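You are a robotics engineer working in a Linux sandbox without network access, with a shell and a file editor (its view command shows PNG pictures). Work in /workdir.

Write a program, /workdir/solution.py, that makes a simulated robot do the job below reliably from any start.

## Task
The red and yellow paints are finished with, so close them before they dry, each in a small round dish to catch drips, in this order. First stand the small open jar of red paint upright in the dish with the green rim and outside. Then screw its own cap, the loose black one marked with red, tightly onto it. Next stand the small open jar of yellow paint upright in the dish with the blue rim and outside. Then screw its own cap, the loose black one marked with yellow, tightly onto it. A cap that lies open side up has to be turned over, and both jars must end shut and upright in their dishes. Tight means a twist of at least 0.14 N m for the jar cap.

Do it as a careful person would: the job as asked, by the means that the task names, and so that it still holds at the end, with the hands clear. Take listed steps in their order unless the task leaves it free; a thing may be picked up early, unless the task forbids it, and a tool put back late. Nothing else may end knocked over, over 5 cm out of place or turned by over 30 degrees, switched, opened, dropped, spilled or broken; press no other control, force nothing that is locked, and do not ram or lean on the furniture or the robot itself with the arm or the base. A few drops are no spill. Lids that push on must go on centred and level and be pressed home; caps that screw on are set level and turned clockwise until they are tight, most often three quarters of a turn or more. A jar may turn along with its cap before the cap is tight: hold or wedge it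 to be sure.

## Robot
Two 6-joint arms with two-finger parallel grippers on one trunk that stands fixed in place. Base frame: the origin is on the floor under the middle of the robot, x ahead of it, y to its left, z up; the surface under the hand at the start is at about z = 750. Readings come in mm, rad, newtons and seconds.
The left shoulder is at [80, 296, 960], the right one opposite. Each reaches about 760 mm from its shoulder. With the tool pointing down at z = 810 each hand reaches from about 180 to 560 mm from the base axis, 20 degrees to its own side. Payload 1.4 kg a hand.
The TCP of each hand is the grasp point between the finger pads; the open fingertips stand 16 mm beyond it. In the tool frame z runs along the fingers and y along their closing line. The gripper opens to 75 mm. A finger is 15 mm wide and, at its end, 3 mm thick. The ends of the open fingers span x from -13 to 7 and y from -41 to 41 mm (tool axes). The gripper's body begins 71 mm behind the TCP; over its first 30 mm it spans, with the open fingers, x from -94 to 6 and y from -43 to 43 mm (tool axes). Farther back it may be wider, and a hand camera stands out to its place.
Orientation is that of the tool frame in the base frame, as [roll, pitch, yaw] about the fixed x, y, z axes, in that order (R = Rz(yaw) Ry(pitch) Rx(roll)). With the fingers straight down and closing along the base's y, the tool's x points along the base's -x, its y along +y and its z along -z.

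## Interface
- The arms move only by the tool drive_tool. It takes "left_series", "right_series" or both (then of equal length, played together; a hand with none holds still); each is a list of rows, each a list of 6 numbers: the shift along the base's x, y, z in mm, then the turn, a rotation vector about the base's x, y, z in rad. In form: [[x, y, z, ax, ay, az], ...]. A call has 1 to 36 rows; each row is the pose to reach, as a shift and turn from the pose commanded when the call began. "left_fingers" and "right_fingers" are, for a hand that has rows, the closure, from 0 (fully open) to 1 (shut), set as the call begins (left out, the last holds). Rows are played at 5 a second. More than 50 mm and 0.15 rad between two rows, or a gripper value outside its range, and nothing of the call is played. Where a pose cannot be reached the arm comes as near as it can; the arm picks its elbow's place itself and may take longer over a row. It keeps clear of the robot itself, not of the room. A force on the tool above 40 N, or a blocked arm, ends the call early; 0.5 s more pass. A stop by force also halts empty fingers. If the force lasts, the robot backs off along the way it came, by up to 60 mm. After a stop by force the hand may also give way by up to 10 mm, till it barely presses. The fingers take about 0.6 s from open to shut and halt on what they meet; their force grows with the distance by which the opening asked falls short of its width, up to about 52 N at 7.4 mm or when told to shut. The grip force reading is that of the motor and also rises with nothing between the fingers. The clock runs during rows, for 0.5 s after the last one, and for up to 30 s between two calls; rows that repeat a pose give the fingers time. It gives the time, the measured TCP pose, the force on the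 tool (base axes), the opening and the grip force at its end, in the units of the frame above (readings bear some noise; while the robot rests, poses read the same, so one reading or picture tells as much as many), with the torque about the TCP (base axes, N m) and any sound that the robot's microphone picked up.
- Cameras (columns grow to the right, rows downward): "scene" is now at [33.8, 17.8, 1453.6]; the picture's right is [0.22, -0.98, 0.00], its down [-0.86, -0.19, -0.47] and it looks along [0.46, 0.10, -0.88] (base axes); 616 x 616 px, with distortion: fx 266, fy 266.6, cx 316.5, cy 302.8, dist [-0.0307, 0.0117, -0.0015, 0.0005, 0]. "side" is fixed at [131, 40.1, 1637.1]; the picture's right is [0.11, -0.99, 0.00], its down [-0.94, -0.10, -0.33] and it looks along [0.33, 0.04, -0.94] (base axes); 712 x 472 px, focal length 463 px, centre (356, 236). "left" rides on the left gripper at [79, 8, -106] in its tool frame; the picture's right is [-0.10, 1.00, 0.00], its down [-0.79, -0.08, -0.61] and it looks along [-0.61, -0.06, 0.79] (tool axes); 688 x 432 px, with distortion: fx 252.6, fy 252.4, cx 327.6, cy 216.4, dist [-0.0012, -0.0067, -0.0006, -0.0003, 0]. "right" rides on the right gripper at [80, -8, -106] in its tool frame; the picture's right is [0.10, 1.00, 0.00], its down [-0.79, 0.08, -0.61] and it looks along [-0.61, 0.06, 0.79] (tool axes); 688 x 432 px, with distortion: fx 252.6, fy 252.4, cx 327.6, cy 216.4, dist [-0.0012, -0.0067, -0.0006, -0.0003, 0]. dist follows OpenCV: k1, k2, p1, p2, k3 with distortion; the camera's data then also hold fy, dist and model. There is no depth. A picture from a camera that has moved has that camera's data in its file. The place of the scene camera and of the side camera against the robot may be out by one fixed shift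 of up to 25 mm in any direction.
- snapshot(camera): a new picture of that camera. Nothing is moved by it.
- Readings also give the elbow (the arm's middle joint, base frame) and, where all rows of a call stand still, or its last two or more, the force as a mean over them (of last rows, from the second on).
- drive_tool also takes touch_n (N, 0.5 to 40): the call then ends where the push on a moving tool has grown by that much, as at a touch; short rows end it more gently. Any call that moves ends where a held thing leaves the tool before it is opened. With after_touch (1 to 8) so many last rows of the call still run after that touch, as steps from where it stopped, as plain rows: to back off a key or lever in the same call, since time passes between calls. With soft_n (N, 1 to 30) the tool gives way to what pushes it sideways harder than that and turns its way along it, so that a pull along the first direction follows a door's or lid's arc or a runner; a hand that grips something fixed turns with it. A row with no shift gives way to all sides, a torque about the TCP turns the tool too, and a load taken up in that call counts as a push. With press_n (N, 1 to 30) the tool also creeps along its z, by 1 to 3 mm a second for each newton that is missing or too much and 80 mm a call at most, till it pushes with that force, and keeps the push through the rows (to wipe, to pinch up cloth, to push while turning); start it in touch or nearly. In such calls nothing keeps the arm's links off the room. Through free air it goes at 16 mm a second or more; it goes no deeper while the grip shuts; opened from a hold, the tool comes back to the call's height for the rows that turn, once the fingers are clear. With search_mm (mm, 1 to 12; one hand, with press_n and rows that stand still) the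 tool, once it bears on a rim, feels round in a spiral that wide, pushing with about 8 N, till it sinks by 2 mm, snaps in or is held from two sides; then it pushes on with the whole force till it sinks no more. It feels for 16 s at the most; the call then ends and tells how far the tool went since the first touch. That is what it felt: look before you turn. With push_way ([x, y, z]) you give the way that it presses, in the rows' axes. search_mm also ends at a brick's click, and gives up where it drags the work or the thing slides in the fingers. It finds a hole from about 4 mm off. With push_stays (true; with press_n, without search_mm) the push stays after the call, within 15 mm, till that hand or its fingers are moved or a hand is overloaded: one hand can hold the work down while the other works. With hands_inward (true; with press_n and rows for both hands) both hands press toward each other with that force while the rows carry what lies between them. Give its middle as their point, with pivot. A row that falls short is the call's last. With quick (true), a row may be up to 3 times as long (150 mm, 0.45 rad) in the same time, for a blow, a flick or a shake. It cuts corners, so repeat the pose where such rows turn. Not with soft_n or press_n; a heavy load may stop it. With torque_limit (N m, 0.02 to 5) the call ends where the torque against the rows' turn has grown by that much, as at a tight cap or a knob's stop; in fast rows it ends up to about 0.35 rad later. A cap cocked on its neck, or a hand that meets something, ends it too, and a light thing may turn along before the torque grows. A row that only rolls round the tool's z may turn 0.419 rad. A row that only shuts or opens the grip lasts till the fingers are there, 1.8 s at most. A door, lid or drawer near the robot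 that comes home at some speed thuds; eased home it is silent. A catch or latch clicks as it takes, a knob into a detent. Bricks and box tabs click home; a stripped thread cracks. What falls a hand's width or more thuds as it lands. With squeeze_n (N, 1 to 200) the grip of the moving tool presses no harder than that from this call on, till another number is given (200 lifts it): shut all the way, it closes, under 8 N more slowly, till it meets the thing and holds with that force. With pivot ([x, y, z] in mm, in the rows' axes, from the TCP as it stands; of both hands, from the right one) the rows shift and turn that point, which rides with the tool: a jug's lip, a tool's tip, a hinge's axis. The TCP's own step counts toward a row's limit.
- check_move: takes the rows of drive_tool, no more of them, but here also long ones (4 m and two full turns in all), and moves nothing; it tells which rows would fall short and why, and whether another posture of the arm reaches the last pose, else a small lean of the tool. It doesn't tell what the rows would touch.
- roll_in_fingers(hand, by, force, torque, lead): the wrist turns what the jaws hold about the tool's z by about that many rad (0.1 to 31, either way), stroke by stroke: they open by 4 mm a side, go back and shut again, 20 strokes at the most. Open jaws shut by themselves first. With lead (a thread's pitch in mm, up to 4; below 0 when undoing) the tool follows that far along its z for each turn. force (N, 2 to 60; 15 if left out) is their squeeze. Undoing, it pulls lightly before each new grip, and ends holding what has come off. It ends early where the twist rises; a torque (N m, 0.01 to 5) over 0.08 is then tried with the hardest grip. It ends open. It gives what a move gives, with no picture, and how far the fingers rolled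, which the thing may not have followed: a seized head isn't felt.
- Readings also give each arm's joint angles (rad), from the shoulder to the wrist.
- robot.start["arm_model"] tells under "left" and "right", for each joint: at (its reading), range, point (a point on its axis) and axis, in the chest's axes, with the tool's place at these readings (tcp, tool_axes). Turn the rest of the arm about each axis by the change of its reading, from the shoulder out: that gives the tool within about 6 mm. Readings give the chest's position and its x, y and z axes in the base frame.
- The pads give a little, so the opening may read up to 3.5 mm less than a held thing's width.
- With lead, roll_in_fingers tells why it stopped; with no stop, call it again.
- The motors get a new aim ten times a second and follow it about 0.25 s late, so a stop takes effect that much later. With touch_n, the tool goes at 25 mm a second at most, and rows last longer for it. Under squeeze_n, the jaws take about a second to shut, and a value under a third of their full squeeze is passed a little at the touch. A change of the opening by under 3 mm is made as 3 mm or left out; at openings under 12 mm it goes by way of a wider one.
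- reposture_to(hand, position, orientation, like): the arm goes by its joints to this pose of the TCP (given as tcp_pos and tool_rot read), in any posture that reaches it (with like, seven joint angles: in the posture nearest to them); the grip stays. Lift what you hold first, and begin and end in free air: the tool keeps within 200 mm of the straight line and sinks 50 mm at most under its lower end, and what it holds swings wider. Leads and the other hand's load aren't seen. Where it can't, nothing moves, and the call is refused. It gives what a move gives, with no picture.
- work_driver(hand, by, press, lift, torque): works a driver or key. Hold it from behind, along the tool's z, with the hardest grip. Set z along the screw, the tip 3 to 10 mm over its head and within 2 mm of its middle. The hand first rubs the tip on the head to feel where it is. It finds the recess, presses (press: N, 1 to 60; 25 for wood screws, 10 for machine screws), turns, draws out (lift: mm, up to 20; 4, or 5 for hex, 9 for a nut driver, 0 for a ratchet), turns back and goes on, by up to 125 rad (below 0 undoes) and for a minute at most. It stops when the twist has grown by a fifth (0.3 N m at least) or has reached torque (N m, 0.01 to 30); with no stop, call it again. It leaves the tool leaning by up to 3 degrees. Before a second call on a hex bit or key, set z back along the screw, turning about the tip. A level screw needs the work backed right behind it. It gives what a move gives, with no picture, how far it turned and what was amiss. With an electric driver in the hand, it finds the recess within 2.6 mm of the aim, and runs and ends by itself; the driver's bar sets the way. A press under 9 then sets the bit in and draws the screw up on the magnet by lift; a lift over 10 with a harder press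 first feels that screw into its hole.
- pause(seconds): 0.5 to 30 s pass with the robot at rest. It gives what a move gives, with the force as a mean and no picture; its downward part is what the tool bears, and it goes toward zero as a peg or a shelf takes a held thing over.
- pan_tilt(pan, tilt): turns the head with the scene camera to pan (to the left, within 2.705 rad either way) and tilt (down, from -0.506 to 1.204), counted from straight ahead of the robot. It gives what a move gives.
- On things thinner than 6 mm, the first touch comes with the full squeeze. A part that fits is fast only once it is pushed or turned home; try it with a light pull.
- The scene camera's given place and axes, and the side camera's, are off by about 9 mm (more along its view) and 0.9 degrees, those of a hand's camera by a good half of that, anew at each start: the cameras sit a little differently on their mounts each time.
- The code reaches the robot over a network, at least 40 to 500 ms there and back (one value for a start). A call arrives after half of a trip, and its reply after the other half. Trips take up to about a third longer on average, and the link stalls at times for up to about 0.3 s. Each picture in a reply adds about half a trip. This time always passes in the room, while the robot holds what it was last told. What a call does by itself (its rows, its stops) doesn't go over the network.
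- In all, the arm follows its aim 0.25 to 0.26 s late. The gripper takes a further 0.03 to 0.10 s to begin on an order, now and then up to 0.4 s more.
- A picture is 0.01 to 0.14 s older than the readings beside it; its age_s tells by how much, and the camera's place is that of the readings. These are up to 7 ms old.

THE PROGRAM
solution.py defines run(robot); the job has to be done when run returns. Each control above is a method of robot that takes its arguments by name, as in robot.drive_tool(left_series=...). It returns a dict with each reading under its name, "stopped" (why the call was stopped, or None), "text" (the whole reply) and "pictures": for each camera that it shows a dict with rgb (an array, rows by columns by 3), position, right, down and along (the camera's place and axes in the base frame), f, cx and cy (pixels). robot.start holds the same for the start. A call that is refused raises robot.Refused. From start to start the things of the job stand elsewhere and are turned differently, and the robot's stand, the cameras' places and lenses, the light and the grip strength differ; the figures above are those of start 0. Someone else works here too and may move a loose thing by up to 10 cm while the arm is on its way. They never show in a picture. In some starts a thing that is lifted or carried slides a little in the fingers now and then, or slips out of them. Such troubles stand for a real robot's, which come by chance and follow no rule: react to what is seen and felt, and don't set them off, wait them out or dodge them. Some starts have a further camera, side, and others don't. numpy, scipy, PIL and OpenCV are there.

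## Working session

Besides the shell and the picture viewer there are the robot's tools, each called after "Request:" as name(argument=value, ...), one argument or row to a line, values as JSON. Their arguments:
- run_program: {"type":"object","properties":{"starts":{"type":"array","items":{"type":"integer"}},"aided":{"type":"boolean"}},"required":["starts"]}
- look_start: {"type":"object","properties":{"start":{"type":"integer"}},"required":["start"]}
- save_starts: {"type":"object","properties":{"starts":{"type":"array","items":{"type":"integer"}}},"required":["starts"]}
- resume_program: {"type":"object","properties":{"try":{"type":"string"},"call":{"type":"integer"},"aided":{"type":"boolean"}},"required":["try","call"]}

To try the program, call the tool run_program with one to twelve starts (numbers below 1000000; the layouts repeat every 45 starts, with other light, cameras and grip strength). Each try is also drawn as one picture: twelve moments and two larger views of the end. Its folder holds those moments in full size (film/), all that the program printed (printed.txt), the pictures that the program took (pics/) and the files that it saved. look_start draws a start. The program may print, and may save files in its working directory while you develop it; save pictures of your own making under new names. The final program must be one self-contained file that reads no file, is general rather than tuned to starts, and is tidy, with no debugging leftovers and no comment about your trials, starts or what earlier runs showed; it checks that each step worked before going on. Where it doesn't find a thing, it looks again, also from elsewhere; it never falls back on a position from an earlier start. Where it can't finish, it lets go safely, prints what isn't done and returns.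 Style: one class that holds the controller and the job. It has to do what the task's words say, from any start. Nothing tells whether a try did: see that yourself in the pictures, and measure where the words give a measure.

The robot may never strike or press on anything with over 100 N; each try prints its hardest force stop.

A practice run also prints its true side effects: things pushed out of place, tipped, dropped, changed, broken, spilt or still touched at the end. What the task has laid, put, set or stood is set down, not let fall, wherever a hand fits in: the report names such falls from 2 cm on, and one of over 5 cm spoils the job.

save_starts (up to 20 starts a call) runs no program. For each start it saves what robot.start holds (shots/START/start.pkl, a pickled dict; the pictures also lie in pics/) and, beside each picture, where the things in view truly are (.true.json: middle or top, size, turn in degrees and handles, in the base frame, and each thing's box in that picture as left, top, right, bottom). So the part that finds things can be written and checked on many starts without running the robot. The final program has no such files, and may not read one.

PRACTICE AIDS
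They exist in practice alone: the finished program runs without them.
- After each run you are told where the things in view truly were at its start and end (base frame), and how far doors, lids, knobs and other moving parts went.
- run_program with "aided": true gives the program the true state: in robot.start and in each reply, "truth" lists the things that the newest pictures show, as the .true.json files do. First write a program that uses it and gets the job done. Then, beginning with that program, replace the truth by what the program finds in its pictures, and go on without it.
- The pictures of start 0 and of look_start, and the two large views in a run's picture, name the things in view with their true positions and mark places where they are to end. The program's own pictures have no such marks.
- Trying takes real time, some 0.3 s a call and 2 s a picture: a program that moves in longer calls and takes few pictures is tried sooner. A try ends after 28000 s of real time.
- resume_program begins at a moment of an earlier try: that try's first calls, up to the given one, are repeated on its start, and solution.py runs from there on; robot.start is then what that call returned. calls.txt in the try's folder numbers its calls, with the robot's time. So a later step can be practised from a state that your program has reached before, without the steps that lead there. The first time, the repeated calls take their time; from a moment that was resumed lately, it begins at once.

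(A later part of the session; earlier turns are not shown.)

```bash
cd /workdir && cat src/c_see.py
```

```text
    # ------------------------------------------------------------ where the cameras are

    def take(self, camera):
        """A new picture, with its camera placed by the arm's model or as it was mapped."""
        view = make_view(camera, self.robot.snapshot(camera=camera)["pictures"][camera])
        if camera not in SIDE:
            if self.scene_pose:
                view.p, view.R = self.scene_pose
            return view
        arm = self.arms[camera]
        R = view.R @ arm.told_mount[1].T
        joints = self.solve(camera, view.p - R @ arm.told_mount[0], R, arm.joints, self.chain)
        view.joints = arm.joints = arm.joints if joints is None else joints
        view.p, view.R = self.camera_pose(camera, view.joints)
        self.hide_hand(view, arm.width)
        return view

    def camera_pose(self, hand, joints):
        p, R, _ = self.true_chain(hand, joints)
        place, axes = self.arms[hand].mount
        return p + R @ place, R @ axes

    def tool_view(self, view):
        """The same picture with its camera placed in the tool frame."""
        place, axes = self.arms[view.camera].mount
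        return SimpleNamespace(**{**vars(view), "p": place, "R": axes, "free": np.ones_like(view.free)})

    def hide_hand(self, view, width):
        """Mask the fingers and what they hold."""
        own, fingers, load = self.tool_view(view), finger_points(width), self.arms[view.camera].load
        parts = [fingers[side * fingers[:, 1] >= 0] for side in (1, -1)]
        if load:
            radius, height = SIZES[load.name[0]]
            parts.append(load.foot + circle_edges(own, load.foot, load.axis,
                                                  [(radius, 0, 0, 354), (radius, height, 0, 354)])[0])
        hidden = np.zeros(view.free.shape, np.uint8)
        for part in parts:
            cv2.fillConvexPoly(hidden, cv2.convexHull(np.round(project(own, part)).astype(np.int32)), 1)
        hidden[int(project(own, np.array([7.0, 0, -45]))[1]):] = 1
        view.free = 1 - cv2.dilate(hidden, np.ones((5, 5))).astype(np.float32)

    def pair_spots(self, view, p, R, tolerance):
        """Which of a view's spots are which landmarks, if its camera is at this pose."""
        if not len(view.rays) or not len(self.spots):
            return np.zeros(0, int), np.zeros(0, int)
        gaps = np.linalg.norm(view.rays[:, None] - unit(self.spots - p) @ R, axis=2)
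        gaps += np.abs(wrap(view.hues[:, None] - self.hues)) > 0.6
        own = np.nonzero(gaps.min(1) < tolerance)[0]
        return own, gaps.argmin(1)[own]

    def fit_camera(self, view, R, tolerances, doubt):
        """Fit a camera's pose to the landmarks, from the axes R on; doubt is that of the view's own pose.

        Returns the pose and how many spots agree with it.
        """
        x = np.r_[0, 0, 0, turn_between(R, view.R)]
        pivot = view.p + 130 * view.R[:, 2]

        def pose(x):
            return pivot + x[:3] + turn(x[3:]) @ (view.p - pivot), turn(x[3:]) @ view.R

        def errors(x):
            p, R = pose(x)
            reach = np.linalg.norm(self.spots[known] - p, axis=1, keepdims=True)
            miss = ((self.spots[known] - p) / reach @ R - view.rays[own]) / np.hypot(0.001, 0.2 / reach)
            return np.r_[(miss / (1 + (miss ** 2).sum(1, keepdims=True) / 4) ** 0.35).ravel(),
                         x / np.repeat(doubt, 3)]

        x[:3] = (turn(x[3:]) - np.eye(3)) @ (pivot - view.p)
        for tolerance in tolerances:
            own, known = self.pair_spots(view, *pose(x), tolerance)
            x = least_squares(errors, x, x_scale=np.repeat([1, 0.005], 3), method="lm").x
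        return *pose(x), len(self.pair_spots(view, *pose(x), 0.008)[0])

    def match_roughly(self, view):
        """Place a camera whose pose may be off by many degrees; True if enough spots agree."""
        seen, known = view.rays @ view.R.T, unit(self.spots - view.p)
        own, other = np.nonzero((np.linalg.norm(seen[:, None] - known, axis=2) < 0.28)
                                & (np.abs(wrap(view.hues[:, None] - self.hues)) < 0.5))
        seen, known = seen[own], known[other]
        guesses = [turn(b * spin) @ turn(np.cross(a, b)) for a, b in zip(seen, known)
                   for spin in np.arange(-0.15, 0.16, 0.03)]
        guesses.sort(key=lambda g: -np.exp(-((seen @ g.T - known) ** 2).sum(1) / 0.02 ** 2).sum())
        fits = [self.fit_camera(view, g @ view.R, (0.035, 0.025, 0.015, 0.01), (20, 0.08)) for g in guesses[:8]]
        p, R, count = max(fits, key=lambda fit: fit[2], default=(None, None, 0))
        if count >= 7:
            view.p, view.R = p, R
        return count >= 7

    def add_spots(self, view):
        new = np.setdiff1d(np.arange(len(view.rays)), self.pair_spots(view, view.p, view.R, 0.025)[0])
        ways = view.rays[new] @ view.R.T
        self.spots = np.r_[self.spots, view.p + ways * (TABLE - view.p[2]) / ways[:, 2:]]
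        self.hues = np.r_[self.hues, view.hues[new]]

    def find_mount(self, hand, views):
        """Place a hand's camera against its open fingertips."""
        own = self.tool_view(views[0])
        marks = FINGER_MARK * np.array([[1, 1, 1], [1, -1, 1]])
        for level in (70, 50, 100):
            grey = np.percentile([view.rgb.mean(2) for view in views], level, axis=0)
            pixels = [finger_mark(grey, guess) for guess in project(own, marks)]
            if all(pixel is not None for pixel in pixels):
                shift = least_squares(lambda d: (project(own, marks - d) - pixels).ravel(), np.zeros(3)).x
                self.arms[hand].mount = (own.p + shift, own.R)
                return
        raise Setback(f"the {hand} camera does not show its fingertips clearly")

    def adjust(self, views, tolerance):
        """Fit the cameras, the landmarks, the joints' zeros and the cameras' tilts to each other."""
        pairs = [self.pair_spots(view, view.p, view.R, tolerance) for view in views]
        counts = np.bincount(np.concatenate([known for _, known in pairs]), minlength=len(self.spots))
        first_spot = 6 * len(views)
        first_arm = {"left": first_spot + 2 * len(counts), "right": first_spot + 2 * len(counts) + 9}
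        size = first_arm["right"] + 10
        for _ in range(6):
            normal, slope = 1e-4 * np.eye(size), np.zeros(size)

            def add(error, columns, jacobian, doubt):
                error, jacobian = error / doubt, jacobian / np.reshape(doubt, (-1, 1))
                normal[np.ix_(columns, columns)] += jacobian.T @ jacobian
                slope[columns] += jacobian.T @ error

            for k, (view, (own, known)) in enumerate(zip(views, pairs)):
                columns = list(range(6 * k, 6 * k + 6))
                for ray, j in zip(view.rays[own] @ view.R.T, known):
                    reach = np.linalg.norm(self.spots[j] - view.p)
                    way = (self.spots[j] - view.p) / reach
                    across = (np.eye(3) - np.outer(way, way)) / reach
                    add(way - ray, columns + [first_spot + 2 * j, first_spot + 2 * j + 1],
                        np.c_[-across, np.cross(np.eye(3), ray).T * -1, across[:, :2]],
                        np.hypot(0.001, np.linalg.norm(way - ray) / 1.5))
                if view.camera not in SIDE:
                    add(np.r_[view.p - view.told[0], turn_between(view.R, view.told[1])], columns,
                        np.eye(6), np.repeat([25, 0.03], 3))
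                    continue
                arm, first = self.arms[view.camera], first_arm[view.camera]
                p, R = self.camera_pose(view.camera, view.joints)
                tcp, _, jacobian = self.true_chain(view.camera, view.joints)
                jacobian[:3] += np.cross(jacobian[3:].T, p - tcp).T
                tilt = np.r_[np.cross(R.T, p - tcp).T, R]
                add(np.r_[view.p - p, turn_between(view.R, R)], columns + list(range(first, first + 9)) + [size - 1],
                    np.c_[np.eye(6), -jacobian, -tilt, -np.eye(6)[2]], np.repeat([1.2, 0.005], 3))
            for hand, first in first_arm.items():
                arm = self.arms[hand]
                add(np.r_[arm.zero, turn_between(arm.told_mount[1].T, arm.mount[1].T)], list(range(first, first + 9)),
                    np.eye(9), np.array([0.02, 0.02, 0.02, 0.06, 0.06, 0.06, 0.008, 0.008, 0.008]))
            add(np.array([self.lift]), [size - 1], np.eye(1), 5.0)

            step = -np.linalg.solve(normal, slope)
            for view, change in zip(views, step[:first_spot].reshape(-1, 6)):
                view.p, view.R = view.p + change[:3], turn(change[3:]) @ view.R
            self.spots[:, :2] += step[first_spot:first_arm["left"]].reshape(-1, 2)
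            self.lift += step[-1]
            for hand, first in first_arm.items():
                arm = self.arms[hand]
                tilt = turn(arm.mount[1] @ step[first + 6:first + 9])
                anchor = FINGER_MARK * [1, 0, 1]
                arm.zero = arm.zero + step[first:first + 6]
                arm.mount = (anchor + tilt @ (arm.mount[0] - anchor), tilt @ arm.mount[1])
        self.spots, self.hues = self.spots[counts >= 2], self.hues[counts >= 2]

    def note_fix(self, view):
        place, axes = self.arms[view.camera].mount
        R = view.R @ axes.T
        self.add_fix(view.camera, view.joints, view.p - R @ place, R)

    def map_table(self, scene, hand_views):
        """Map the table's spots and calibrate both arms by them; returns the views that were placed."""
        for hand, views in hand_views.items():
            self.find_mount(hand, views)
            for view in views:
                self.hide_hand(view, OPEN)
        views = [scene] + [view for views in hand_views.values() for view in views]
        for view in views:
            view.told = (view.p, view.R)
            view.rays, view.hues = find_spots(view)
        self.spots, self.hues = np.zeros((0, 3)), np.zeros(0)
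        self.add_spots(scene)
        placed = [scene]
        for view in 2 * views[1:]:
            if not any(view is other for other in placed) and self.match_roughly(view):
                self.add_spots(view)
                placed.append(view)
        if any(sum(view.camera == hand for view in placed) < 3 for hand in SIDE):
            raise Setback("the hand cameras find too few landmarks on the table")
        self.adjust(placed, 0.02)
        for view in placed:
            view.rays, view.hues = find_spots(view)
            self.add_spots(view)
        self.adjust(placed, 0.012)
        self.adjust(placed, 0.006)
        self.scene_pose = (scene.p, scene.R)
        for view in placed[1:]:
            self.note_fix(view)
        return placed

    def survey(self, shift):
        """Look over the table with all cameras, from stations shifted by so much; the arms end parked."""
        for hand in SIDE:
            self.go_to(hand, PARK)
            self.grip(hand, OPEN)
        self.robot.pan_tilt(pan=0.0, tilt=1.05)
        scene, hand_views = self.take("scene"), {hand: [] for hand in SIDE}
        for hand, views in hand_views.items():
            for station in SURVEY:
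                self.go_to(hand, station + shift)
                views.append(self.look(hand) if self.scene_pose else self.take(hand))
            self.go_to(hand, PARK)
        if self.scene_pose:
            return [scene] + hand_views["left"] + hand_views["right"]
        return self.map_table(scene, hand_views)

    def look(self, hand):
        """A picture of a hand's camera, placed by the landmarks; it also corrects the arm's model."""
        view = self.take(hand)
        view.rays, view.hues = find_spots(view)
        p, R, view.agree = self.fit_camera(view, view.R, (0.035, 0.02, 0.01), (1.5, 0.008))
        if view.agree >= 3:
            view.p, view.R = p, R
            self.note_fix(view)
        return view

    # ------------------------------------------------------------ where the things are

    @staticmethod
    def scan(views, kind, colour, xs, ys, height=TABLE, step=2.0):
        """The feet in a range, and how much the views look as if such a thing stood on each."""
        feet = table_grid(step, xs, ys).reshape(-1, 3) + (height - TABLE) * UP
        parts = np.array_split(feet, len(feet) // 5000 + 1)
        return feet, np.concatenate([joint_likeness(views, kind, colour, part) for part in parts])

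    def find_near(self, view, kind, colour, foot, reach=12):
        """The exact foot of a thing near the given one, or None if the view does not show it there."""
        feet, scores = self.scan([view], kind, colour, *square(foot, reach), foot[2], 1.0)
        if scores.max() < 0.45:
            return None
        return sharpen(view, kind, feet[scores > 0.95 * scores.max()].mean(0))

    def find_within(self, views, kind, colour, xs=(190, 780), ys=(-360, 360), height=TABLE):
        """The foot of a thing wherever it is in a range, or None."""
        feet, scores = self.scan(views, kind, colour, xs, ys, height, 4.0 if kind == "dish" else 3.0)
        found = []
        while scores.max() > 0.3 and len(found) < 4:
            foot = feet[scores.argmax()]
            scores[np.linalg.norm(feet - foot, axis=1) < (60 if kind == "dish" else 20)] = 0
            near, close = self.scan(views, kind, colour, *square(foot, 5), height, 1.0)
            foot, score = near[close > 0.97 * close.max()].mean(0), close.max()
            if kind == "dish":
                score *= self.dish_colour(views, colour, foot)
            found.append((score, foot))
        score, foot = max(found, key=lambda item: item[0], default=(0, None))
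        return foot if score > 0.35 else None

    @staticmethod
    def dish_colour(views, colour, foot):
        """From 0 to 1: how clearly the dish at this foot has a rim and an outside of this colour."""
        outside = np.vstack([ring(DISH_R - 0.5, DISH_H), ring(DISH_R - 1, DISH_H - 4, -70, 70, 12),
                             ring(DISH_R - 3, DISH_H - 9, -70, 70, 12)])
        shares = {name: np.nan_to_num([probe(view, name, foot[None], outside)[0] for view in views]).max()
                  for _, name in PAINTS}
        return ramp(shares[colour], 0, 0.08) * shares[colour] / (sum(shares.values()) + 1e-6)

    def map_clutter(self, views):
        """Thin posts wherever no view sees through to the table, other than at the things of the job."""
        grid = table_grid(4.0, (230, 800), (-450, 450))

        def filled(height):
            shown, clear = 0, 0
            for view in views:
                pixels = project(view, grid + height * UP)
                seen = sample(view.free, pixels) > 0.99
                thing = sample(cv2.dilate(colour_maps(view)["thing"], np.ones((3, 3))), pixels)
                shown, clear = shown + seen, clear + (seen & (thing < 0.4))
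            cells = ndimage.binary_closing((shown >= 3) & (clear <= 0.15 * shown), np.ones((3, 3)))
            return ndimage.binary_opening(cells, np.ones((3, 3)))

        low, tall = filled(9), filled(29)
        tops = np.maximum(low * CAP_H, (tall | low & ndimage.binary_dilation(tall, iterations=4)) * (JAR_H + 3))
        for (kind, _), foot in self.things.items():
            tops[np.linalg.norm(grid - foot, axis=2) < SIZES[kind][0] + (15 if kind == "dish" else 4)] = 0
        self.clutter = np.c_[grid[tops > 0][:, :2], np.full((tops > 0).sum(), 1.5), TABLE + tops[tops > 0]]

    def posts(self, *but):
        """All that stands on the table as posts (x, y, radius, top), but for the given things."""
        own = [[*foot[:2], SIZES[name[0]][0], foot[2] + SIZES[name[0]][1]]
               for name, foot in self.things.items() if name not in but]
        return np.r_[self.clutter, np.reshape(own, (-1, 4))]

    def take_stock(self, views):
        """Find the things of the job afresh, however far it has got, and all else that is in the way."""
        self.things = {}
        for paint, colour in PAINTS:
            dish, jar, cap = self.find_within(views, "dish", colour), None, None
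            if dish is not None:
                inside = square(dish, 20)
                cap = self.find_within(views, "cap", paint, *inside, TABLE + DISH_FLOOR + CAP_HOME + 1)
                jar = (self.find_within(views, "jar", paint, *inside, TABLE + DISH_FLOOR) if cap is None
                       else cap - (CAP_HOME + 1) * UP)
            for name, foot in ((("dish", colour), dish), (("jar", paint), jar), (("cap", paint), cap)):
                if foot is None and name[0] != "dish":
                    foot = self.find_within(views, *name)
                if foot is not None:
                    self.things[name] = foot
        self.map_clutter(views)
        feet = table_grid(10.0, (260, 520), (-240, 241)).reshape(-1, 3)
        self.bare = feet[bareness(views, feet) > 0.7]
```

```bash
cd /workdir && cat src/d_hold.py src/f_job.py src/dev.py
```

```text
    # ------------------------------------------------------------ picking up and setting down

    def room(self, hand, p, R, width, posts):
        """How far the hand keeps from the posts and the table, with more asked of its far parts."""
        body = self.hand_points(hand, width)
        points, far = p + body @ R.T, np.linalg.norm(body - GRIP, axis=1)
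        posts = posts[np.linalg.norm(posts[:, :2] - p[:2], axis=1) < 260]
        gaps = np.minimum(clearance(points, posts), np.where(far > 45, points[:, 2] - TABLE, np.inf))
        return (gaps - 0.05 * np.maximum(far - 30, 0)).min()

    def best_heading(self, hand, kind, foot, lean, posts):
        """The merit of the best heading for holding a thing that stands there, and that heading."""
        straight, options = self.heading_to(hand, foot), []
        for aside in np.radians(np.arange(-90, 91, 5)):
            p, R = grip_pose(foot, straight + aside, lean, TIP_HEIGHT[kind])
            room = min(self.room(hand, p, R, AJAR, posts), self.room(hand, p, R, 30, posts) + 3, 8)
            options.append((room - 2 * abs(aside), straight + aside, p, R))
        best = (-np.inf, straight)
        for merit, heading, p, R in sorted(options, key=lambda option: -option[0])[:24]:
            if merit > best[0]:
                spare = self.spare(hand, p, R)
                if spare > 0 and self.spare(hand, p + HOVER * UP, R) > 0:
                    best = max(best, (merit - 20 * max(0.28 - spare, 0), heading))
        return best

    def plan_grip(self, name, hands, leans, goal=None):
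        """The hand, heading and lean for taking a thing and, if there is a goal, for bringing it there."""
        plans = []
        for hand in hands:
            for lean in np.radians(leans):
                merit, heading = self.best_heading(hand, name[0], self.things[name], lean, self.posts(name))
                if goal and np.isfinite(merit):
                    foot = self.things[goal] + DISH_FLOOR * UP
                    merit = min(merit, self.best_heading(hand, name[0], foot, lean, self.posts(name, goal))[0])
                plans.append((merit - 3 * lean, hand, heading, lean))
        merit, *plan = max(plans)
        if merit < (-3 if goal else -12):
            raise Setback(f"no hand can get at the {name[1]} {name[0]}")
        return plan

    def parked(self, hand):
        return np.linalg.norm(self.pose(hand)[0] - np.array(PARK[:3]) * [1, SIDE[hand], 1]) < 30

    def clear_way(self, hand=None):
        """Park the arms, but for this one."""
        for other in SIDE:
            if other != hand and not self.parked(other):
                self.go_to(other, PARK)

    def refind(self, view, name, reach=12):
        """Bring a thing's place up to date from a near view."""
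        foot = self.find_near(view, *name, self.things[name], reach)
        if foot is None:
            raise Setback(f"the {name[1]} {name[0]} is not where it was")
        self.things[name] = foot
        return foot

    def hover(self, name, hand, heading, lean):
        """Bring the open hand over a thing and find that exactly; returns the view."""
        self.clear_way(hand)
        p, R = grip_pose(self.things[name], heading, lean, TIP_HEIGHT[name[0]])
        self.travel(hand, p + HOVER * UP, R)
        self.grip(hand, AJAR)
        view = self.look(hand)
        self.refind(view, name)
        return view

    def pick(self, name, hand, heading, lean):
        """From over a thing, go down and grip it."""
        tip = TIP_HEIGHT[name[0]]
        p, R = grip_pose(self.things[name], heading, lean, tip)
        self.move(hand, p + (SIZES[name[0]][1] - tip + 14) * UP, R, speed=12, within=2.0)
        foot = self.refind(self.look(hand), name)
        self.move(hand, *grip_pose(foot, heading, lean, tip), speed=12, within=1.5)
        self.seize(hand, name, foot, UP, lean)
        del self.things[name]

    def seize(self, hand, name, foot, axis, lean):
        """Shut the fingers on a thing with this foot and axis; they centre it between them."""
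        width = self.grip(hand, 0)
        if not 26 < width < 34.5:
            raise Setback(f"the fingers shut to {width} mm on the {name[1]} {name[0]}")
        p, R = self.pose(hand)
        self.arms[hand].load = SimpleNamespace(name=name, foot=(foot - p) @ R * [1, 0, 1],
                                               axis=unit(axis @ R * [1, 0, 1]), lean=lean, width=width)

    def check_hold(self, hand):
        arm = self.arms[hand]
        if arm.width < arm.load.width - 6:
            name, arm.load = arm.load.name, None
            raise Setback(f"the {name[1]} {name[0]} slipped out of the fingers")

    def load_foot(self, hand):
        p, R = self.pose(hand)
        return p + R @ self.arms[hand].load.foot

    def bring(self, hand, foot, R=None, **how):
        """Move straight so that the held thing's foot comes to this place."""
        R = self.pose(hand)[1] if R is None else R
        self.move(hand, foot - R @ self.arms[hand].load.foot, R, **how)
        self.check_hold(hand)

    def lower(self, hand, foot, R):
        """Lower the held thing onto this place till it is borne, which is sooner if it has slid in the fingers."""
        load = self.arms[hand].load
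        self.bring(hand, foot + 22 * UP, R, speed=10, within=1.5)
        for height in np.arange(18, -15, -3):
            self.follow(hand, self.line(hand, foot + height * UP - R @ load.foot, R, 4), free=False)
            self.check_hold(hand)
            if self.load_foot(hand)[2] > foot[2] + height + 4:
                break
        if not -9 < self.load_foot(hand)[2] - foot[2] < 19:
            raise Setback(f"the {load.name[1]} {load.name[0]} is not borne where it was to stand")

    def let_go(self, hand):
        """Open the fingers and draw them back: upwards near the table, else along their length."""
        arm = self.arms[hand]
        self.send(hand, [arm.joints] * 2)
        self.grip(hand, AJAR)
        arm.load = None
        p, R = self.pose(hand)
        self.move(hand, p + HOVER * (UP if p[2] < TABLE + 75 else -R[:, 2]), R, speed=15)

    def stand(self, hand, foot, R):
        """Stand the held thing on this place, let go and see that it is there; returns the view."""
        name = self.arms[hand].load.name
        self.lower(hand, foot, R)
        self.things[name] = np.r_[self.load_foot(hand)[:2], foot[2]]
        self.let_go(hand)
        view = self.look(hand)
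        self.refind(view, name)
        return view

    def raise_load(self, hand):
        """Lift the held thing straight up till it clears all on the table."""
        foot = self.load_foot(hand)
        if foot[2] < TABLE + HOVER - 5:
            self.bring(hand, np.r_[foot[:2], TABLE + HOVER], speed=12)

    def set_down(self, hand):
        """Stand the held thing on bare table, where both hands can get at it; returns a view of it."""
        load = self.arms[hand].load
        self.raise_load(hand)
        self.clear_way(hand)
        reach = np.array([np.linalg.norm((self.bare - arm.points[0])[:, :2], axis=1) for arm in self.arms.values()])
        merit = (4 * np.minimum(clearance(self.bare, self.posts()), 60) - 2 * np.maximum(reach - 440, 0).sum(0)
                 - 0.2 * np.linalg.norm(self.bare - self.load_foot(hand), axis=1))
        for _ in range(8 if len(merit) else 0):
            spot = self.bare[merit.argmax()]
            merit[np.linalg.norm(self.bare - spot, axis=1) < 35] = -np.inf
            room, heading = self.best_heading(hand, load.name[0], spot, load.lean, self.posts())
            if room < 0:
                continue
            R = tool_turn(heading, load.lean)
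            if load.name[0] == "cap":
                self.travel(hand, spot + HOVER * UP - R @ load.foot, R)
            self.bring(hand, spot + HOVER * UP, R, speed=18)
            if bareness([self.look(hand)], spot[None])[0] > 0.5:
                return self.stand(hand, spot, R)
        raise Setback(f"there is no bare place for the {load.name[1]} {load.name[0]}")

    def stands_in(self, jar, dish):
        return np.linalg.norm(self.things[jar] - self.things[dish] - DISH_FLOOR * UP) < 22

    def stand_in_dish(self, jar, dish):
        """Carry a jar to its dish; by way of a bare place if no one grip suits both ends."""
        try:
            self.clear_way()
            hand, heading, lean = self.plan_grip(jar, SIDE, JAR_LEANS, dish)
        except Setback:
            plan = self.plan_grip(jar, SIDE, JAR_LEANS)
            self.hover(jar, *plan)
            self.pick(jar, *plan)
            self.set_down(plan[0])
            self.clear_way()
            hand, heading, lean = self.plan_grip(jar, SIDE, JAR_LEANS, dish)
        self.hover(jar, hand, heading, lean)
        self.pick(jar, hand, heading, lean)
        self.raise_load(hand)
        floor = self.things[dish] + DISH_FLOOR * UP
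        R = tool_turn(self.best_heading(hand, "jar", floor, lean, self.posts(dish))[1], lean)
        self.bring(hand, self.things[dish] + HOVER * UP, R, speed=18)
        floor = self.refind(self.look(hand), dish) + DISH_FLOOR * UP
        self.stand(hand, floor, R)
        if not self.stands_in(jar, dish):
            raise Setback(f"the {jar[1]} jar does not stand in its dish")

    # ------------------------------------------------------------ turning a cap over

    def hand_over(self, giver):
        """Pass the held cap to the other hand, which takes it from its closed side; returns that hand."""
        taker, side, load = "left" if giver == "right" else "right", SIDE[giver], self.arms[giver].load
        place = np.array([440.0, 30.0 * side, TABLE + 100])
        facing = unit(np.array([0.25, 0.95 * side, -0.17]))
        across = -unit(np.cross(facing, UP))
        give = np.c_[np.cross(across, -facing), across, -facing] @ turn([0, -load.lean, 0])
        take = np.c_[side * across, np.cross(facing, side * across), facing]
        self.raise_load(giver)
        self.travel(giver, place - give @ load.foot, give, "give")
        self.bring(giver, place, give, within=2.0)
        self.look(giver)
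        self.grip(taker, AJAR + 6)
        self.travel(taker, place - 70 * facing, take, "take")
        for gap in (45, 25, 6):
            self.move(taker, self.load_foot(giver) - gap * facing, take, speed=10, within=2.0)
            self.look(taker)
        self.check_hold(giver)
        self.seize(taker, load.name, self.load_foot(giver) + CAP_H * facing, -facing, 0.0)
        self.let_go(giver)
        self.check_hold(taker)
        return taker

    def ready_cap(self, cap, user, user_lean):
        """See to it that a cap lies closed side up where this hand can take it with this lean."""
        hand, heading, lean = self.plan_grip(cap, SIDE, CAP_LEANS)
        closed_side_up = shows_label(self.hover(cap, hand, heading, lean), self.things[cap])
        if closed_side_up and self.best_heading(user, "cap", self.things[cap], user_lean, self.posts(cap))[0] > 0:
            return
        self.pick(cap, hand, heading, lean)
        view = self.set_down(hand if closed_side_up else self.hand_over(hand))
        if not shows_label(view, self.things[cap]):
            raise Setback(f"the {cap[1]} cap lies open side up")

    # ------------------------------------------------------------ the job

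    def close_paint(self, paint, colour):
        """Carry one paint from wherever it has got to, to standing tightly shut in its dish."""
        jar, cap, dish = ("jar", paint), ("cap", paint), ("dish", colour)
        for name in (jar, cap, dish):
            if name not in self.things:
                raise Setback(f"the {name[1]} {name[0]} is nowhere to be seen")
        if not self.stands_in(jar, dish):
            self.stand_in_dish(jar, dish)
        self.clear_way()
        plan = self.plan_screwing(jar, dish)
        if self.things[cap][2] > TABLE + CAP_HOME:
            self.hover(cap, plan.hand, plan.first, plan.lean)
            self.pick(cap, plan.hand, plan.first, plan.lean)
        else:
            self.ready_cap(cap, plan.hand, plan.lean)
            self.put_on(cap, jar, dish, plan)
        self.screw(cap, jar, dish, plan)
        print(f"The {paint} paint stands in the {colour} dish, shut with at least {TIGHT} N m.")

    def free_hands(self):
        """Set down what the hands hold and draw them back from everything."""
        for arm in self.arms.values():
            if arm.load and arm.width < arm.load.width - 6:
                arm.load = None
        for hand in sorted(SIDE, key=lambda hand: bool(self.arms[hand].load)):
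            if self.arms[hand].load:
                self.set_down(hand)
            elif self.pose(hand)[0][2] < TABLE + 130:
                self.let_go(hand)

    def work(self):
        waiting = list(PAINTS)
        for attempt in range(TRIES):
            try:
                if attempt:
                    self.free_hands()
                self.take_stock(self.survey(np.array([-12, 15, 10, 10, 0]) * ((attempt + 1) % 3 - 1)))
                while waiting:
                    self.close_paint(*waiting[0])
                    del waiting[0]
                break
            except (Setback, self.robot.Refused) as setback:
                print(f"Setback: {setback}.")
                self.note("SETBACK " + str(setback))
        for paint, colour in waiting:
            print(f"Not done: the {paint} paint is not tightly shut in the {colour} dish.")
        for step in (self.free_hands, *(partial(self.go_to, hand, PARK) for hand in SIDE)):
            with suppress(Setback, self.robot.Refused):
                step()


import copy, pickle, time, traceback
np.set_printoptions(precision=2, suppress=True, linewidth=190)
class Count:
    def __init__(s,rb): s.rb=rb;s.n=0;s.start=rb.start;s.Refused=rb.Refused
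    def __getattr__(s,k):
        def f(**a):
            s.n+=1;return getattr(s.rb,k)(**a)
        return f
class Dev(PaintCloser):
    def state(self): return {k:v for k,v in vars(self).items() if k not in('robot','logf','views','trk','reading','last','cps')}
    def checkpoint(self,tag):
        self.cps.append((self.robot.n,tag,pickle.dumps(self.state())));self.say('CP',len(self.cps)-1,'call',self.robot.n,tag)
    def __init__(self, robot):
        self.logf=open('dev.txt','w'); self.views=[]; self.trk=[]; self.tag=''; self.cps=[]; robot=Count(robot)
        if 'BLOB' in globals():
            import base64,zlib
            vars(self).update(pickle.loads(zlib.decompress(base64.b64decode(BLOB))));self.robot=robot;self.reading=dict(robot.start);self.reading.setdefault('time',0)
            for a in self.arms.values(): vars(a).setdefault('strain',np.zeros(6))
        else: super().__init__(robot)
    def truth(self,near=None):
        T=self.last.get('truth') or [];out=[]
        for t in T:
            s=str(t)
            m=t['centre']
            if near is None or m is None or np.linalg.norm(np.array(m)[:2]-near[:2])<40: out.append('%s %s y%d t%d'%(t['name'][-4:],[int(x) for x in m],t['yaw'],t['tilt']))
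        self.say('   TRUTH',' | '.join(out))
    def rel(self,hand,near):
        T=self.robot.snapshot(camera=hand).get('truth') or [];o={}
        for t in T:
            if np.linalg.norm(np.array(t['centre'])[:2]-near[:2])<35: o[t['name'][-3:]]=t
        if 'jar' in o and 'cap' in o:
            self.say('   TRUTH REL %d'%((o['cap']['yaw']-o['jar']['yaw']+180)%360-180),' '.join('%s %s y%d t%d'%(k,','.join(str(int(x)) for x in t['centre']),t['yaw'],t['tilt']) for k,t in sorted(o.items())))
    def note(self,tag,ref=None):
        hs=[h for h in SIDE if self.arms[h].load]
        if not hs: return self.say(tag)
        h=hs[0];A=self.arms[h];r=self.reading;p,R=self.pose(h)
        self.say(' ',tag,self.load_foot(h)-(TABLE*UP if ref is None else ref),'hd %.1f'%np.degrees(self.heading(h)),'tilt',np.degrees((R@A.load.axis)[:2]).round(1),'F',r[h+'_contact_force'],'roll %d'%((A.aim-A.strain-A.joints)[5]*1000),A.width,self.reltxt() if tag in('before','after') else '')
    def reltxt(self):
        v=self.views[-1];o={}
        if not self.arms[v.camera].load: return ''
        near=self.load_foot(v.camera)
        for t in v.truth or []:
            if t['centre'] is not None and np.linalg.norm(np.array(t['centre'])[:2]-near[:2])<35: o[t['name'][-3:]]=t
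        if 'jar' in o and 'cap' in o:
            v.rel=o['cap']['yaw']-o['jar']['yaw']
            return 'v%d REL %d '%(len(self.views)-1,(v.rel+180)%360-180)+' '.join('%s %s y%d t%d'%(k[0],','.join(str(int(x)) for x in t['centre']),t['yaw'],t['tilt']) for k,t in sorted(o.items()))
        return ''
    def say(self,*a):
        print('%6.1f'%self.reading['time'],*a,file=self.logf,flush=True)
    def take(self,camera):
        rb=self.robot
        class W:
            def snapshot(s,camera):
                self.last=rb.snapshot(camera=camera);return self.last
        self.robot=W()
        try: v=super().take(camera)
        finally: self.robot=rb
        v.truth=self.last.get('truth'); self.pack(); self.views.append(v); v.tag=self.tag; v.time=self.reading['time']; v.prior=(v.p,v.R)
        if camera in SIDE: v.mount=self.arms[camera].mount; v.width=self.arms[camera].width; v.load=copy.deepcopy(self.arms[camera].load)
        return v
    def look(self,hand):
        v=super().look(hand)
        self.say('  look',len(self.views)-1,hand,'spots',len(v.rays),v.agree,'d',(v.p+130*v.R[:,2])-(v.prior[0]+130*v.prior[1][:,2]),np.degrees(turn_between(v.R,v.prior[1])))
        return v
    def send(self,hand,aims,**o):
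        try: return super().send(hand,aims,**o)
        finally:
            r=self.reading;a=self.arms[hand]
            self.trk.append(dict(t=r['time'],hand=hand,tag=self.tag,aim=a.aim.copy(),q=a.joints.copy(),pose=self.pose(hand),F=r[hand+'_contact_force'],T=r[hand+'_ft_torque'],w=a.width,gf=r[hand+'_gripper_force'],J=self.chain(hand,a.joints)[2]))
            extra=[l for l in r['text'].split('\n') if not l.startswith(('time','left','right','chest','head'))]
            if extra: self.say('  TEXT',extra)
    def pack(self,all=False):
        for k,v in enumerate(self.views):
            if isinstance(v,dict) or (not all and (self.scene_pose is None or k>len(self.views)-14)): continue
            d=dict(vars(v)); d['rgb']=cv2.imencode('.png',np.round(v.rgb).astype(np.uint8))[1]; d['maps']=None; d['free']=np.packbits(v.free>0.5); self.views[k]=d
    def dump(self):
        self.pack(True)
        pickle.dump(dict(views=self.views,trk=self.trk,state=self.state(),cps=self.cps),open('dump.pkl','wb'))
def devrun(robot,f):
    d=Dev(robot)
    try: f(d)
    except Exception: d.say(traceback.format_exc()); print(traceback.format_exc()[-600:])
    finally: d.dump()
def wrapcall(n):
    def g(self,*a,**k):
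        if n in('stand_in_dish','ready_cap','put_on','screw','hand_over','free_hands'): self.checkpoint(n)
        t=time.process_time();old=self.tag;self.tag=n
        try:
            r=getattr(PaintCloser,n)(self,*a,**k)
            self.say(n,[x for x in a if isinstance(x,(str,tuple,float,np.ndarray)) and np.size(x)<9],'->',r if not hasattr(r,'rgb') else '','cpu %.1f'%(time.process_time()-t))
            return r
        finally: self.tag=old
    setattr(Dev,n,g)
for n in('plan_grip','refind','pick','lower','set_down','hand_over','plan_screwing','sight_cap','find_within','put_on','screw','stand_in_dish','ready_cap','free_hands'): wrapcall(n)
```

```bash
cd /workdir && cat t15.py t16.py blob.py l2.sh ed.py; ls runs | tail -30
```

```text
def run(robot):
    def f(d):
        jar,cap,dish=('jar',PAINT[0]),('cap',PAINT[0]),('dish',PAINT[1])
        hand=[h for h in SIDE if d.arms[h].load][0];arm=d.arms[hand]
        st=d.heading_to(hand,d.things[jar])
        plan=SimpleNamespace(hand=hand,lean=0.0,first=st+1.3,last=st-1.3)
        d.run_down(jar,dish,plan);d.checkpoint('down')
        mid=st
        for push,lim in TESTS:
            d.regrip(plan,mid+0.39,d.things[jar][2]+CAP_HOME)
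            d.sight_cap(d.take(hand));d.note('before')
            path,still=d.orbit(plan,mid+.39,mid-.39),[arm.joints]*2
            d.follow(hand,still,push=0.75*push,free=False)
            d.follow(hand,still,push=push,free=False)
            p,R=d.read_pose(hand)
            d.say('TEST',push,lim,'F %.1f lag %.1f %.3f'%(d.reading[hand+'_contact_force'][2],np.linalg.norm(p-arm.aim_pose[0]),np.linalg.norm(turn_between(R,arm.aim_pose[1]))))
            try:
                r=d.follow(hand,path,push=push,free=False,**({'torque_limit':lim} if lim else {}));d.note('result %s'%r)
                if not r: d.follow(hand,path[-1:]*2,free=False)
            except Setback as e: d.note(str(e))
            d.sight_cap(d.take(hand));d.note('after')
        d.let_go(hand)
    devrun(robot,f)
def run(robot):
    def f(d):
        jar,cap,dish=('jar',PAINT[0]),('cap',PAINT[0]),('dish',PAINT[1])
        hand=[h for h in SIDE if d.arms[h].load][0];arm=d.arms[hand]
        mid=d.heading_to(hand,d.things[jar])
        plan=SimpleNamespace(hand=hand,lean=0.0,first=mid+1.3,last=mid-1.3)
        def go(poses,force):
            # force: 3-vector exerted by the tool
            path=d.path(hand,poses);aims=[]
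            for q in path:
                arm.strain=(np.array(force)/1000)@d.true_chain(hand,q)[2][:3]/STIFFNESS;aims.append(q+arm.strain)
            d.send(hand,aims+aims[-1:])
        def poses(foot,h0,h1,tilt,n):
            out=[]
            for s in d.eased(n):
                R=tool_turn(h0+s*(h1-h0))@turn(np.radians(tilt));out.append((foot-R@arm.load.foot,R))
            return out
        def trial(h0,h1,push,tilt=(0,0,0),lat=(0,0),tag=''):
            d.regrip(plan,h0,d.things[jar][2]+CAP_HOME);d.sight_cap(d.take(hand));foot=d.load_foot(hand)
            F=[*lat,-push]
            go(poses(foot,h0,h0,tilt,0.3),[0,0,-0.7*push]);go(poses(foot,h0,h0,tilt,0.3),F)
            go(poses(foot,h0,h1,tilt,12*abs(h1-h0)),F);d.note('%s push %d tilt %s lat %s T %s'%(tag,push,tilt,lat,d.reading[hand+'_ft_torque']))
            d.sight_cap(d.take(hand));d.note('after')
            go(poses(foot,h1,h1,(0,0,0),0.3),[0,0,0])
        # lateral drag
        d.regrip(plan,mid,d.things[jar][2]+CAP_HOME);foot=d.load_foot(hand);side=turn(mid*UP)[:,1]
        go(poses(foot,mid,mid,(0,0,0),0.3),[0,0,-15])
        for s in (3,6,9,12,15,0,-3,-6,-9,-12,-15,0):
            go(poses(foot,mid,mid,(0,0,0),0.3),s*side-20*UP);d.sight_cap(d.take(hand));d.say('drag',s,'F %.1f'%(np.array(d.reading[hand+'_contact_force'])@side),d.reltxt())
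            if abs((d.load_foot(hand)-foot)@side)>14: d.say('far')
        go(poses(d.things[dish]*[1,1,0]+foot*UP,mid,mid,(0,0,0),0.3),[0,0,0])
        for tilt in ((0,0,0),(5,0,0),(-5,0,0),(0,5,0),(0,-5,0),(10,0,0)):
            trial(mid-.4,mid+.4,28,tag='undo')
            trial(mid+.9,mid-.9,20,tilt,tag='DO')
        d.let_go(hand)
    devrun(robot,f)
import sys,pickle,glob,base64,zlib
D=pickle.load(open(glob.glob(f'/workdir/runs/{int(sys.argv[1]):03d}_start{sys.argv[2]}/dump.pkl')[0],'rb'))
if len(sys.argv)>3: n,tag,s=D['cps'][int(sys.argv[3])];print('call',n,tag)
else: s=pickle.dumps(D['state'])
open('/workdir/blob_.py','w').write('BLOB=%r\n'%base64.b64encode(zlib.compress(s)))
#!/bin/bash
grep -v "  look\|sight_cap\|find_within\|refind\| pick " runs/$1/dev.txt | sed 's/np.float64//g' | cut -c1-${2:-200} | tr -s ' '
def sub(f,a,b,n=1):
    f='/workdir/src/'+{'a':'a_head.py','b':'b_arm.py','c':'c_see.py','d':'d_hold.py','e':'e_screw.py','f':'f_job.py','dev':'dev.py'}[f]
    s=open(f).read();assert a in s,(f,a);open(f,'w').write(s.replace(a,b,n))
def cut(f,a,z,b):
    f='/workdir/src/'+{'a':'a_head.py','b':'b_arm.py','c':'c_see.py','d':'d_hold.py','e':'e_screw.py','f':'f_job.py','dev':'dev.py'}[f]
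    s=open(f).read();i=s.index(a);j=s.index(z,i+1) if z else len(s);open(f,'w').write(s[:i]+b+s[j:])
032_start2
032_start3
032_start4
032_start5
032_start6
032_start7
032_start8
032_start9
033_start10
033_start11
033_start12
033_start13
033_start14
033_start15
033_start16
033_start17
033_start18
033_start19
034_start1
035_start11
035_start18
036_start18
037_start18
038_start18
039_start1
039_start2
039_start3
039_start8
040_start1
041_start1
```

```bash
cd /workdir && ./l2.sh 041_start1 220 | head -80; cat runs/041_start1/printed.txt | head -40; ls shots/0 shots/0/pics; cat shots/0/pics/*scene*.true.json | head -80
```

```text
 390.2 drag 3 F -2.3 v1 REL -107 c 403,114,791 y38 t0 i 406,112,765 y50 t0 j 403,114,776 y145 t0
 391.7 drag 6 F -5.0 v2 REL -107 c 403,114,791 y38 t0 i 406,112,765 y50 t0 j 403,114,776 y145 t0
 393.2 drag 9 F -7.7 v3 REL -107 c 404,115,791 y38 t0 i 406,112,765 y50 t0 j 403,115,776 y145 t0
 394.8 drag 12 F -8.3 v4 REL -107 c 409,126,791 y38 t1 i 406,113,765 y50 t0 j 409,126,776 y145 t1
 394.8 far
 396.4 drag 15 F -10.1 v5 REL -107 c 410,126,791 y38 t1 i 406,113,765 y50 t0 j 410,126,776 y145 t1
 396.4 far
 398.2 drag 0 F 3.9 v6 REL -106 c 409,126,791 y39 t1 i 407,113,765 y50 t0 j 410,126,776 y145 t1
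 399.8 drag -3 F 5.9 v7 REL -106 c 409,125,791 y39 t2 i 406,113,765 y50 t0 j 409,125,776 y145 t1
 401.3 drag -6 F 7.7 v8 REL -107 c 408,124,791 y38 t2 i 406,113,765 y50 t0 j 409,124,776 y145 t1
 402.8 drag -9 F 6.7 v9 REL -107 c 401,111,791 y38 t0 i 406,113,765 y50 t0 j 401,111,776 y145 t0
 404.4 drag -12 F 7.7 v10 REL -106 c 396,103,791 y39 t1 i 406,112,765 y50 t0 j 396,103,776 y145 t1
 404.4 far
 405.9 drag -15 F 12.9 v11 REL -106 c 396,102,791 y39 t1 i 406,112,765 y50 t0 j 396,102,776 y145 t0
 405.9 far
 407.6 drag 0 F -2.8 v12 REL -107 c 397,103,791 y38 t1 i 406,112,765 y50 t0 j 397,102,776 y145 t1
 425.1 undo push 28 tilt (0, 0, 0) lat (0, 0) T [-0.1, -0.46, -0.08] [398.28 97.66 28.59] hd -9.4 tilt [ 0.5 -1.3] F [3.0, -0.6, 31.2] roll 14 31.4 
 425.1 after [398.39 97.87 28.66] hd -9.5 tilt [ 0.6 -1.3] F [3.0, -0.6, 31.2] roll 15 31.4 v15 REL -66 c 398,110,791 y83 t1 i 406,112,765 y50 t0 j 398,110,776 y149 t0
 446.6 DO push 20 tilt (0, 0, 0) lat (0, 0) T [-0.2, -0.34, 0.06] [400. 97.75 32.84] hd -81.6 tilt [ 0.7 -0.4] F [2.4, -0.3, 24.1] roll -20 31.4 
 446.6 after [398.7 97.61 33.04] hd -81.8 tilt [ 0.9 -0.5] F [2.4, -0.3, 24.1] roll -18 31.4 v18 REL -116 c 398,115,791 y-18 t1 i 406,112,765 y50 t0 j 397,115,776 y98 t0
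 468.1 undo push 28 tilt (0, 0, 0) lat (0, 0) T [-0.04, -0.52, -0.07] [397.88 103.3 28.38] hd -9.3 tilt [ 0.9 -1. ] F [0.5, -0.3, 31.2] roll 12 31.1 
 468.1 after [398.03 103.47 28.78] hd -9.3 tilt [ 1. -1.1] F [0.5, -0.3, 31.2] roll 12 31.1 v21 REL -76 c 398,116,791 y26 t0 i 406,112,765 y50 t0 j 398,116,776 y102 t0
 488.0 DO push 20 tilt (5, 0, 0) lat (0, 0) T [-0.07, -0.53, 0.06] [398.85 101.79 33.86] hd -81.4 tilt [5.4 0.3] F [2.3, -1.5, 23.2] roll -23 30.8 
 488.0 after [398.05 101.42 33.97] hd -81.5 tilt [5.5 0.2] F [2.3, -1.5, 23.2] roll -22 30.8 v24 REL -122 c 396,120,792 y-75 t5 i 406,112,765 y49 t0 j 395,120,777 y47 t5
 505.7 undo push 28 tilt (0, 0, 0) lat (0, 0) T [-0.12, -0.44, -0.12] [394.31 106.9 27.99] hd -9.9 tilt [ 1.2 -0.9] F [0.8, -0.6, 29.8] roll 22 30.5 
 505.7 after [394.73 106.84 28.18] hd -9.7 tilt [ 1.2 -0.9] F [0.8, -0.6, 29.8] roll 19 30.5 v27 REL -121 c 394,119,791 y-32 t0 i 406,112,765 y50 t0 j 394,119,776 y89 t0
 525.9 DO push 20 tilt (-5, 0, 0) lat (0, 0) T [-0.19, -0.16, 0.04] [402.81 91.96 33.33] hd -82.3 tilt [-5.2 1.9] F [2.8, -2.1, 23.9] roll -8 30.8 
 525.9 after [401.84 91.47 33.4 ] hd -82.3 tilt [-5.1 1.9] F [2.8, -2.1, 23.9] roll -11 30.8 v30 REL -121 c 402,107,792 y-133 t6 i 406,112,765 y50 t0 j 403,107,777 y-12 t6
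 543.7 undo push 28 tilt (0, 0, 0) lat (0, 0) T [-0.16, -0.56, -0.16] [393.15 106.92 28.75] hd -9.8 tilt [ 1.1 -0.8] F [0.6, -1.5, 31.6] roll 18 31.1 
 543.7 after [393.33 107.34 29.09] hd -9.7 tilt [ 1.2 -0.9] F [0.6, -1.5, 31.6] roll 17 31.1 v33 REL -121 c 393,119,791 y-91 t0 i 405,113,765 y50 t0 j 393,119,776 y30 t0
 564.0 DO push 20 tilt (0, 5, 0) lat (0, 0) T [-0.28, -0.23, 0.04] [406.21 107.26 33.72] hd -82.1 tilt [-0.6 -5.3] F [3.5, -1.8, 22.9] roll -2 31.4 
 564.0 after [405.54 106.51 34.04] hd -82.2 tilt [-0.6 -5.4] F [3.5, -1.8, 22.9] roll -3 31.4 v36 REL -122 c 404,124,792 y167 t4 i 405,113,765 y49 t0 j 404,125,777 y-71 t4
 582.2 undo push 28 tilt (0, 0, 0) lat (0, 0) T [-0.19, -0.62, -0.14] [397.15 109.84 28.1 ] hd -10.0 tilt [ 1.4 -1.2] F [-1.0, 0.5, 29.8] roll 19 31.4 
 582.2 after [397.15 110.14 28.16] hd -9.8 tilt [ 1.5 -1.1] F [-1.0, 0.5, 29.8] roll 16 31.4 v39 REL -122 c 397,122,791 y-150 t1 i 405,113,765 y50 t0 j 396,123,776 y-28 t0
 603.7 DO push 20 tilt (0, -5, 0) lat (0, 0) T [-0.04, -0.47, 0.04] [387.47 109.07 33.97] hd -81.5 tilt [2.2 4.5] F [0.2, -1.7, 24.4] roll -28 31.1 
 603.7 after [386.7 108.74 34.03] hd -81.6 tilt [2.3 4.5] F [0.2, -1.7, 24.4] roll -27 31.1 v42 REL -121 c 384,124,791 y109 t4 i 378,110,766 y-32 t3 j 384,123,776 y-130 t4
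 621.4 undo push 28 tilt (0, 0, 0) lat (0, 0) T [-0.19, -0.44, -0.16] [389.33 110.77 28.18] hd -9.9 tilt [ 1.2 -1.1] F [2.0, -1.1, 30.7] roll 17 31.1 
 621.4 after [389.11 110.79 28.25] hd -9.8 tilt [ 1.1 -1.1] F [2.0, -1.1, 30.7] roll 16 31.1 v45 REL -121 c 388,123,791 y152 t0 i 381,114,765 y-34 t0 j 388,123,776 y-87 t0
 641.8 DO push 20 tilt (10, 0, 0) lat (0, 0) T [-0.06, -0.42, 0.02] [380.34 115.72 36.01] hd -80.7 tilt [12.7 -0.1] F [-1.2, 0.5, 23.7] roll -26 30.5 
 641.8 after [379.57 115.1 36.37] hd -80.7 tilt [12.8 -0.1] F [-1.2, 0.5, 23.7] roll -27 30.5 v48 REL -120 c 377,132,793 y53 t13 i 372,118,765 y-59 t0 j 374,132,778 y173 t12
shots/0:
pics
start.pkl

shots/0/pics:
000_left.json
000_left.png
000_right.json
000_right.png
000_scene.json
000_scene.png
000_side.json
000_side.pngcat: 'shots/0/pics/*scene*.true.json': No such file or directory
```

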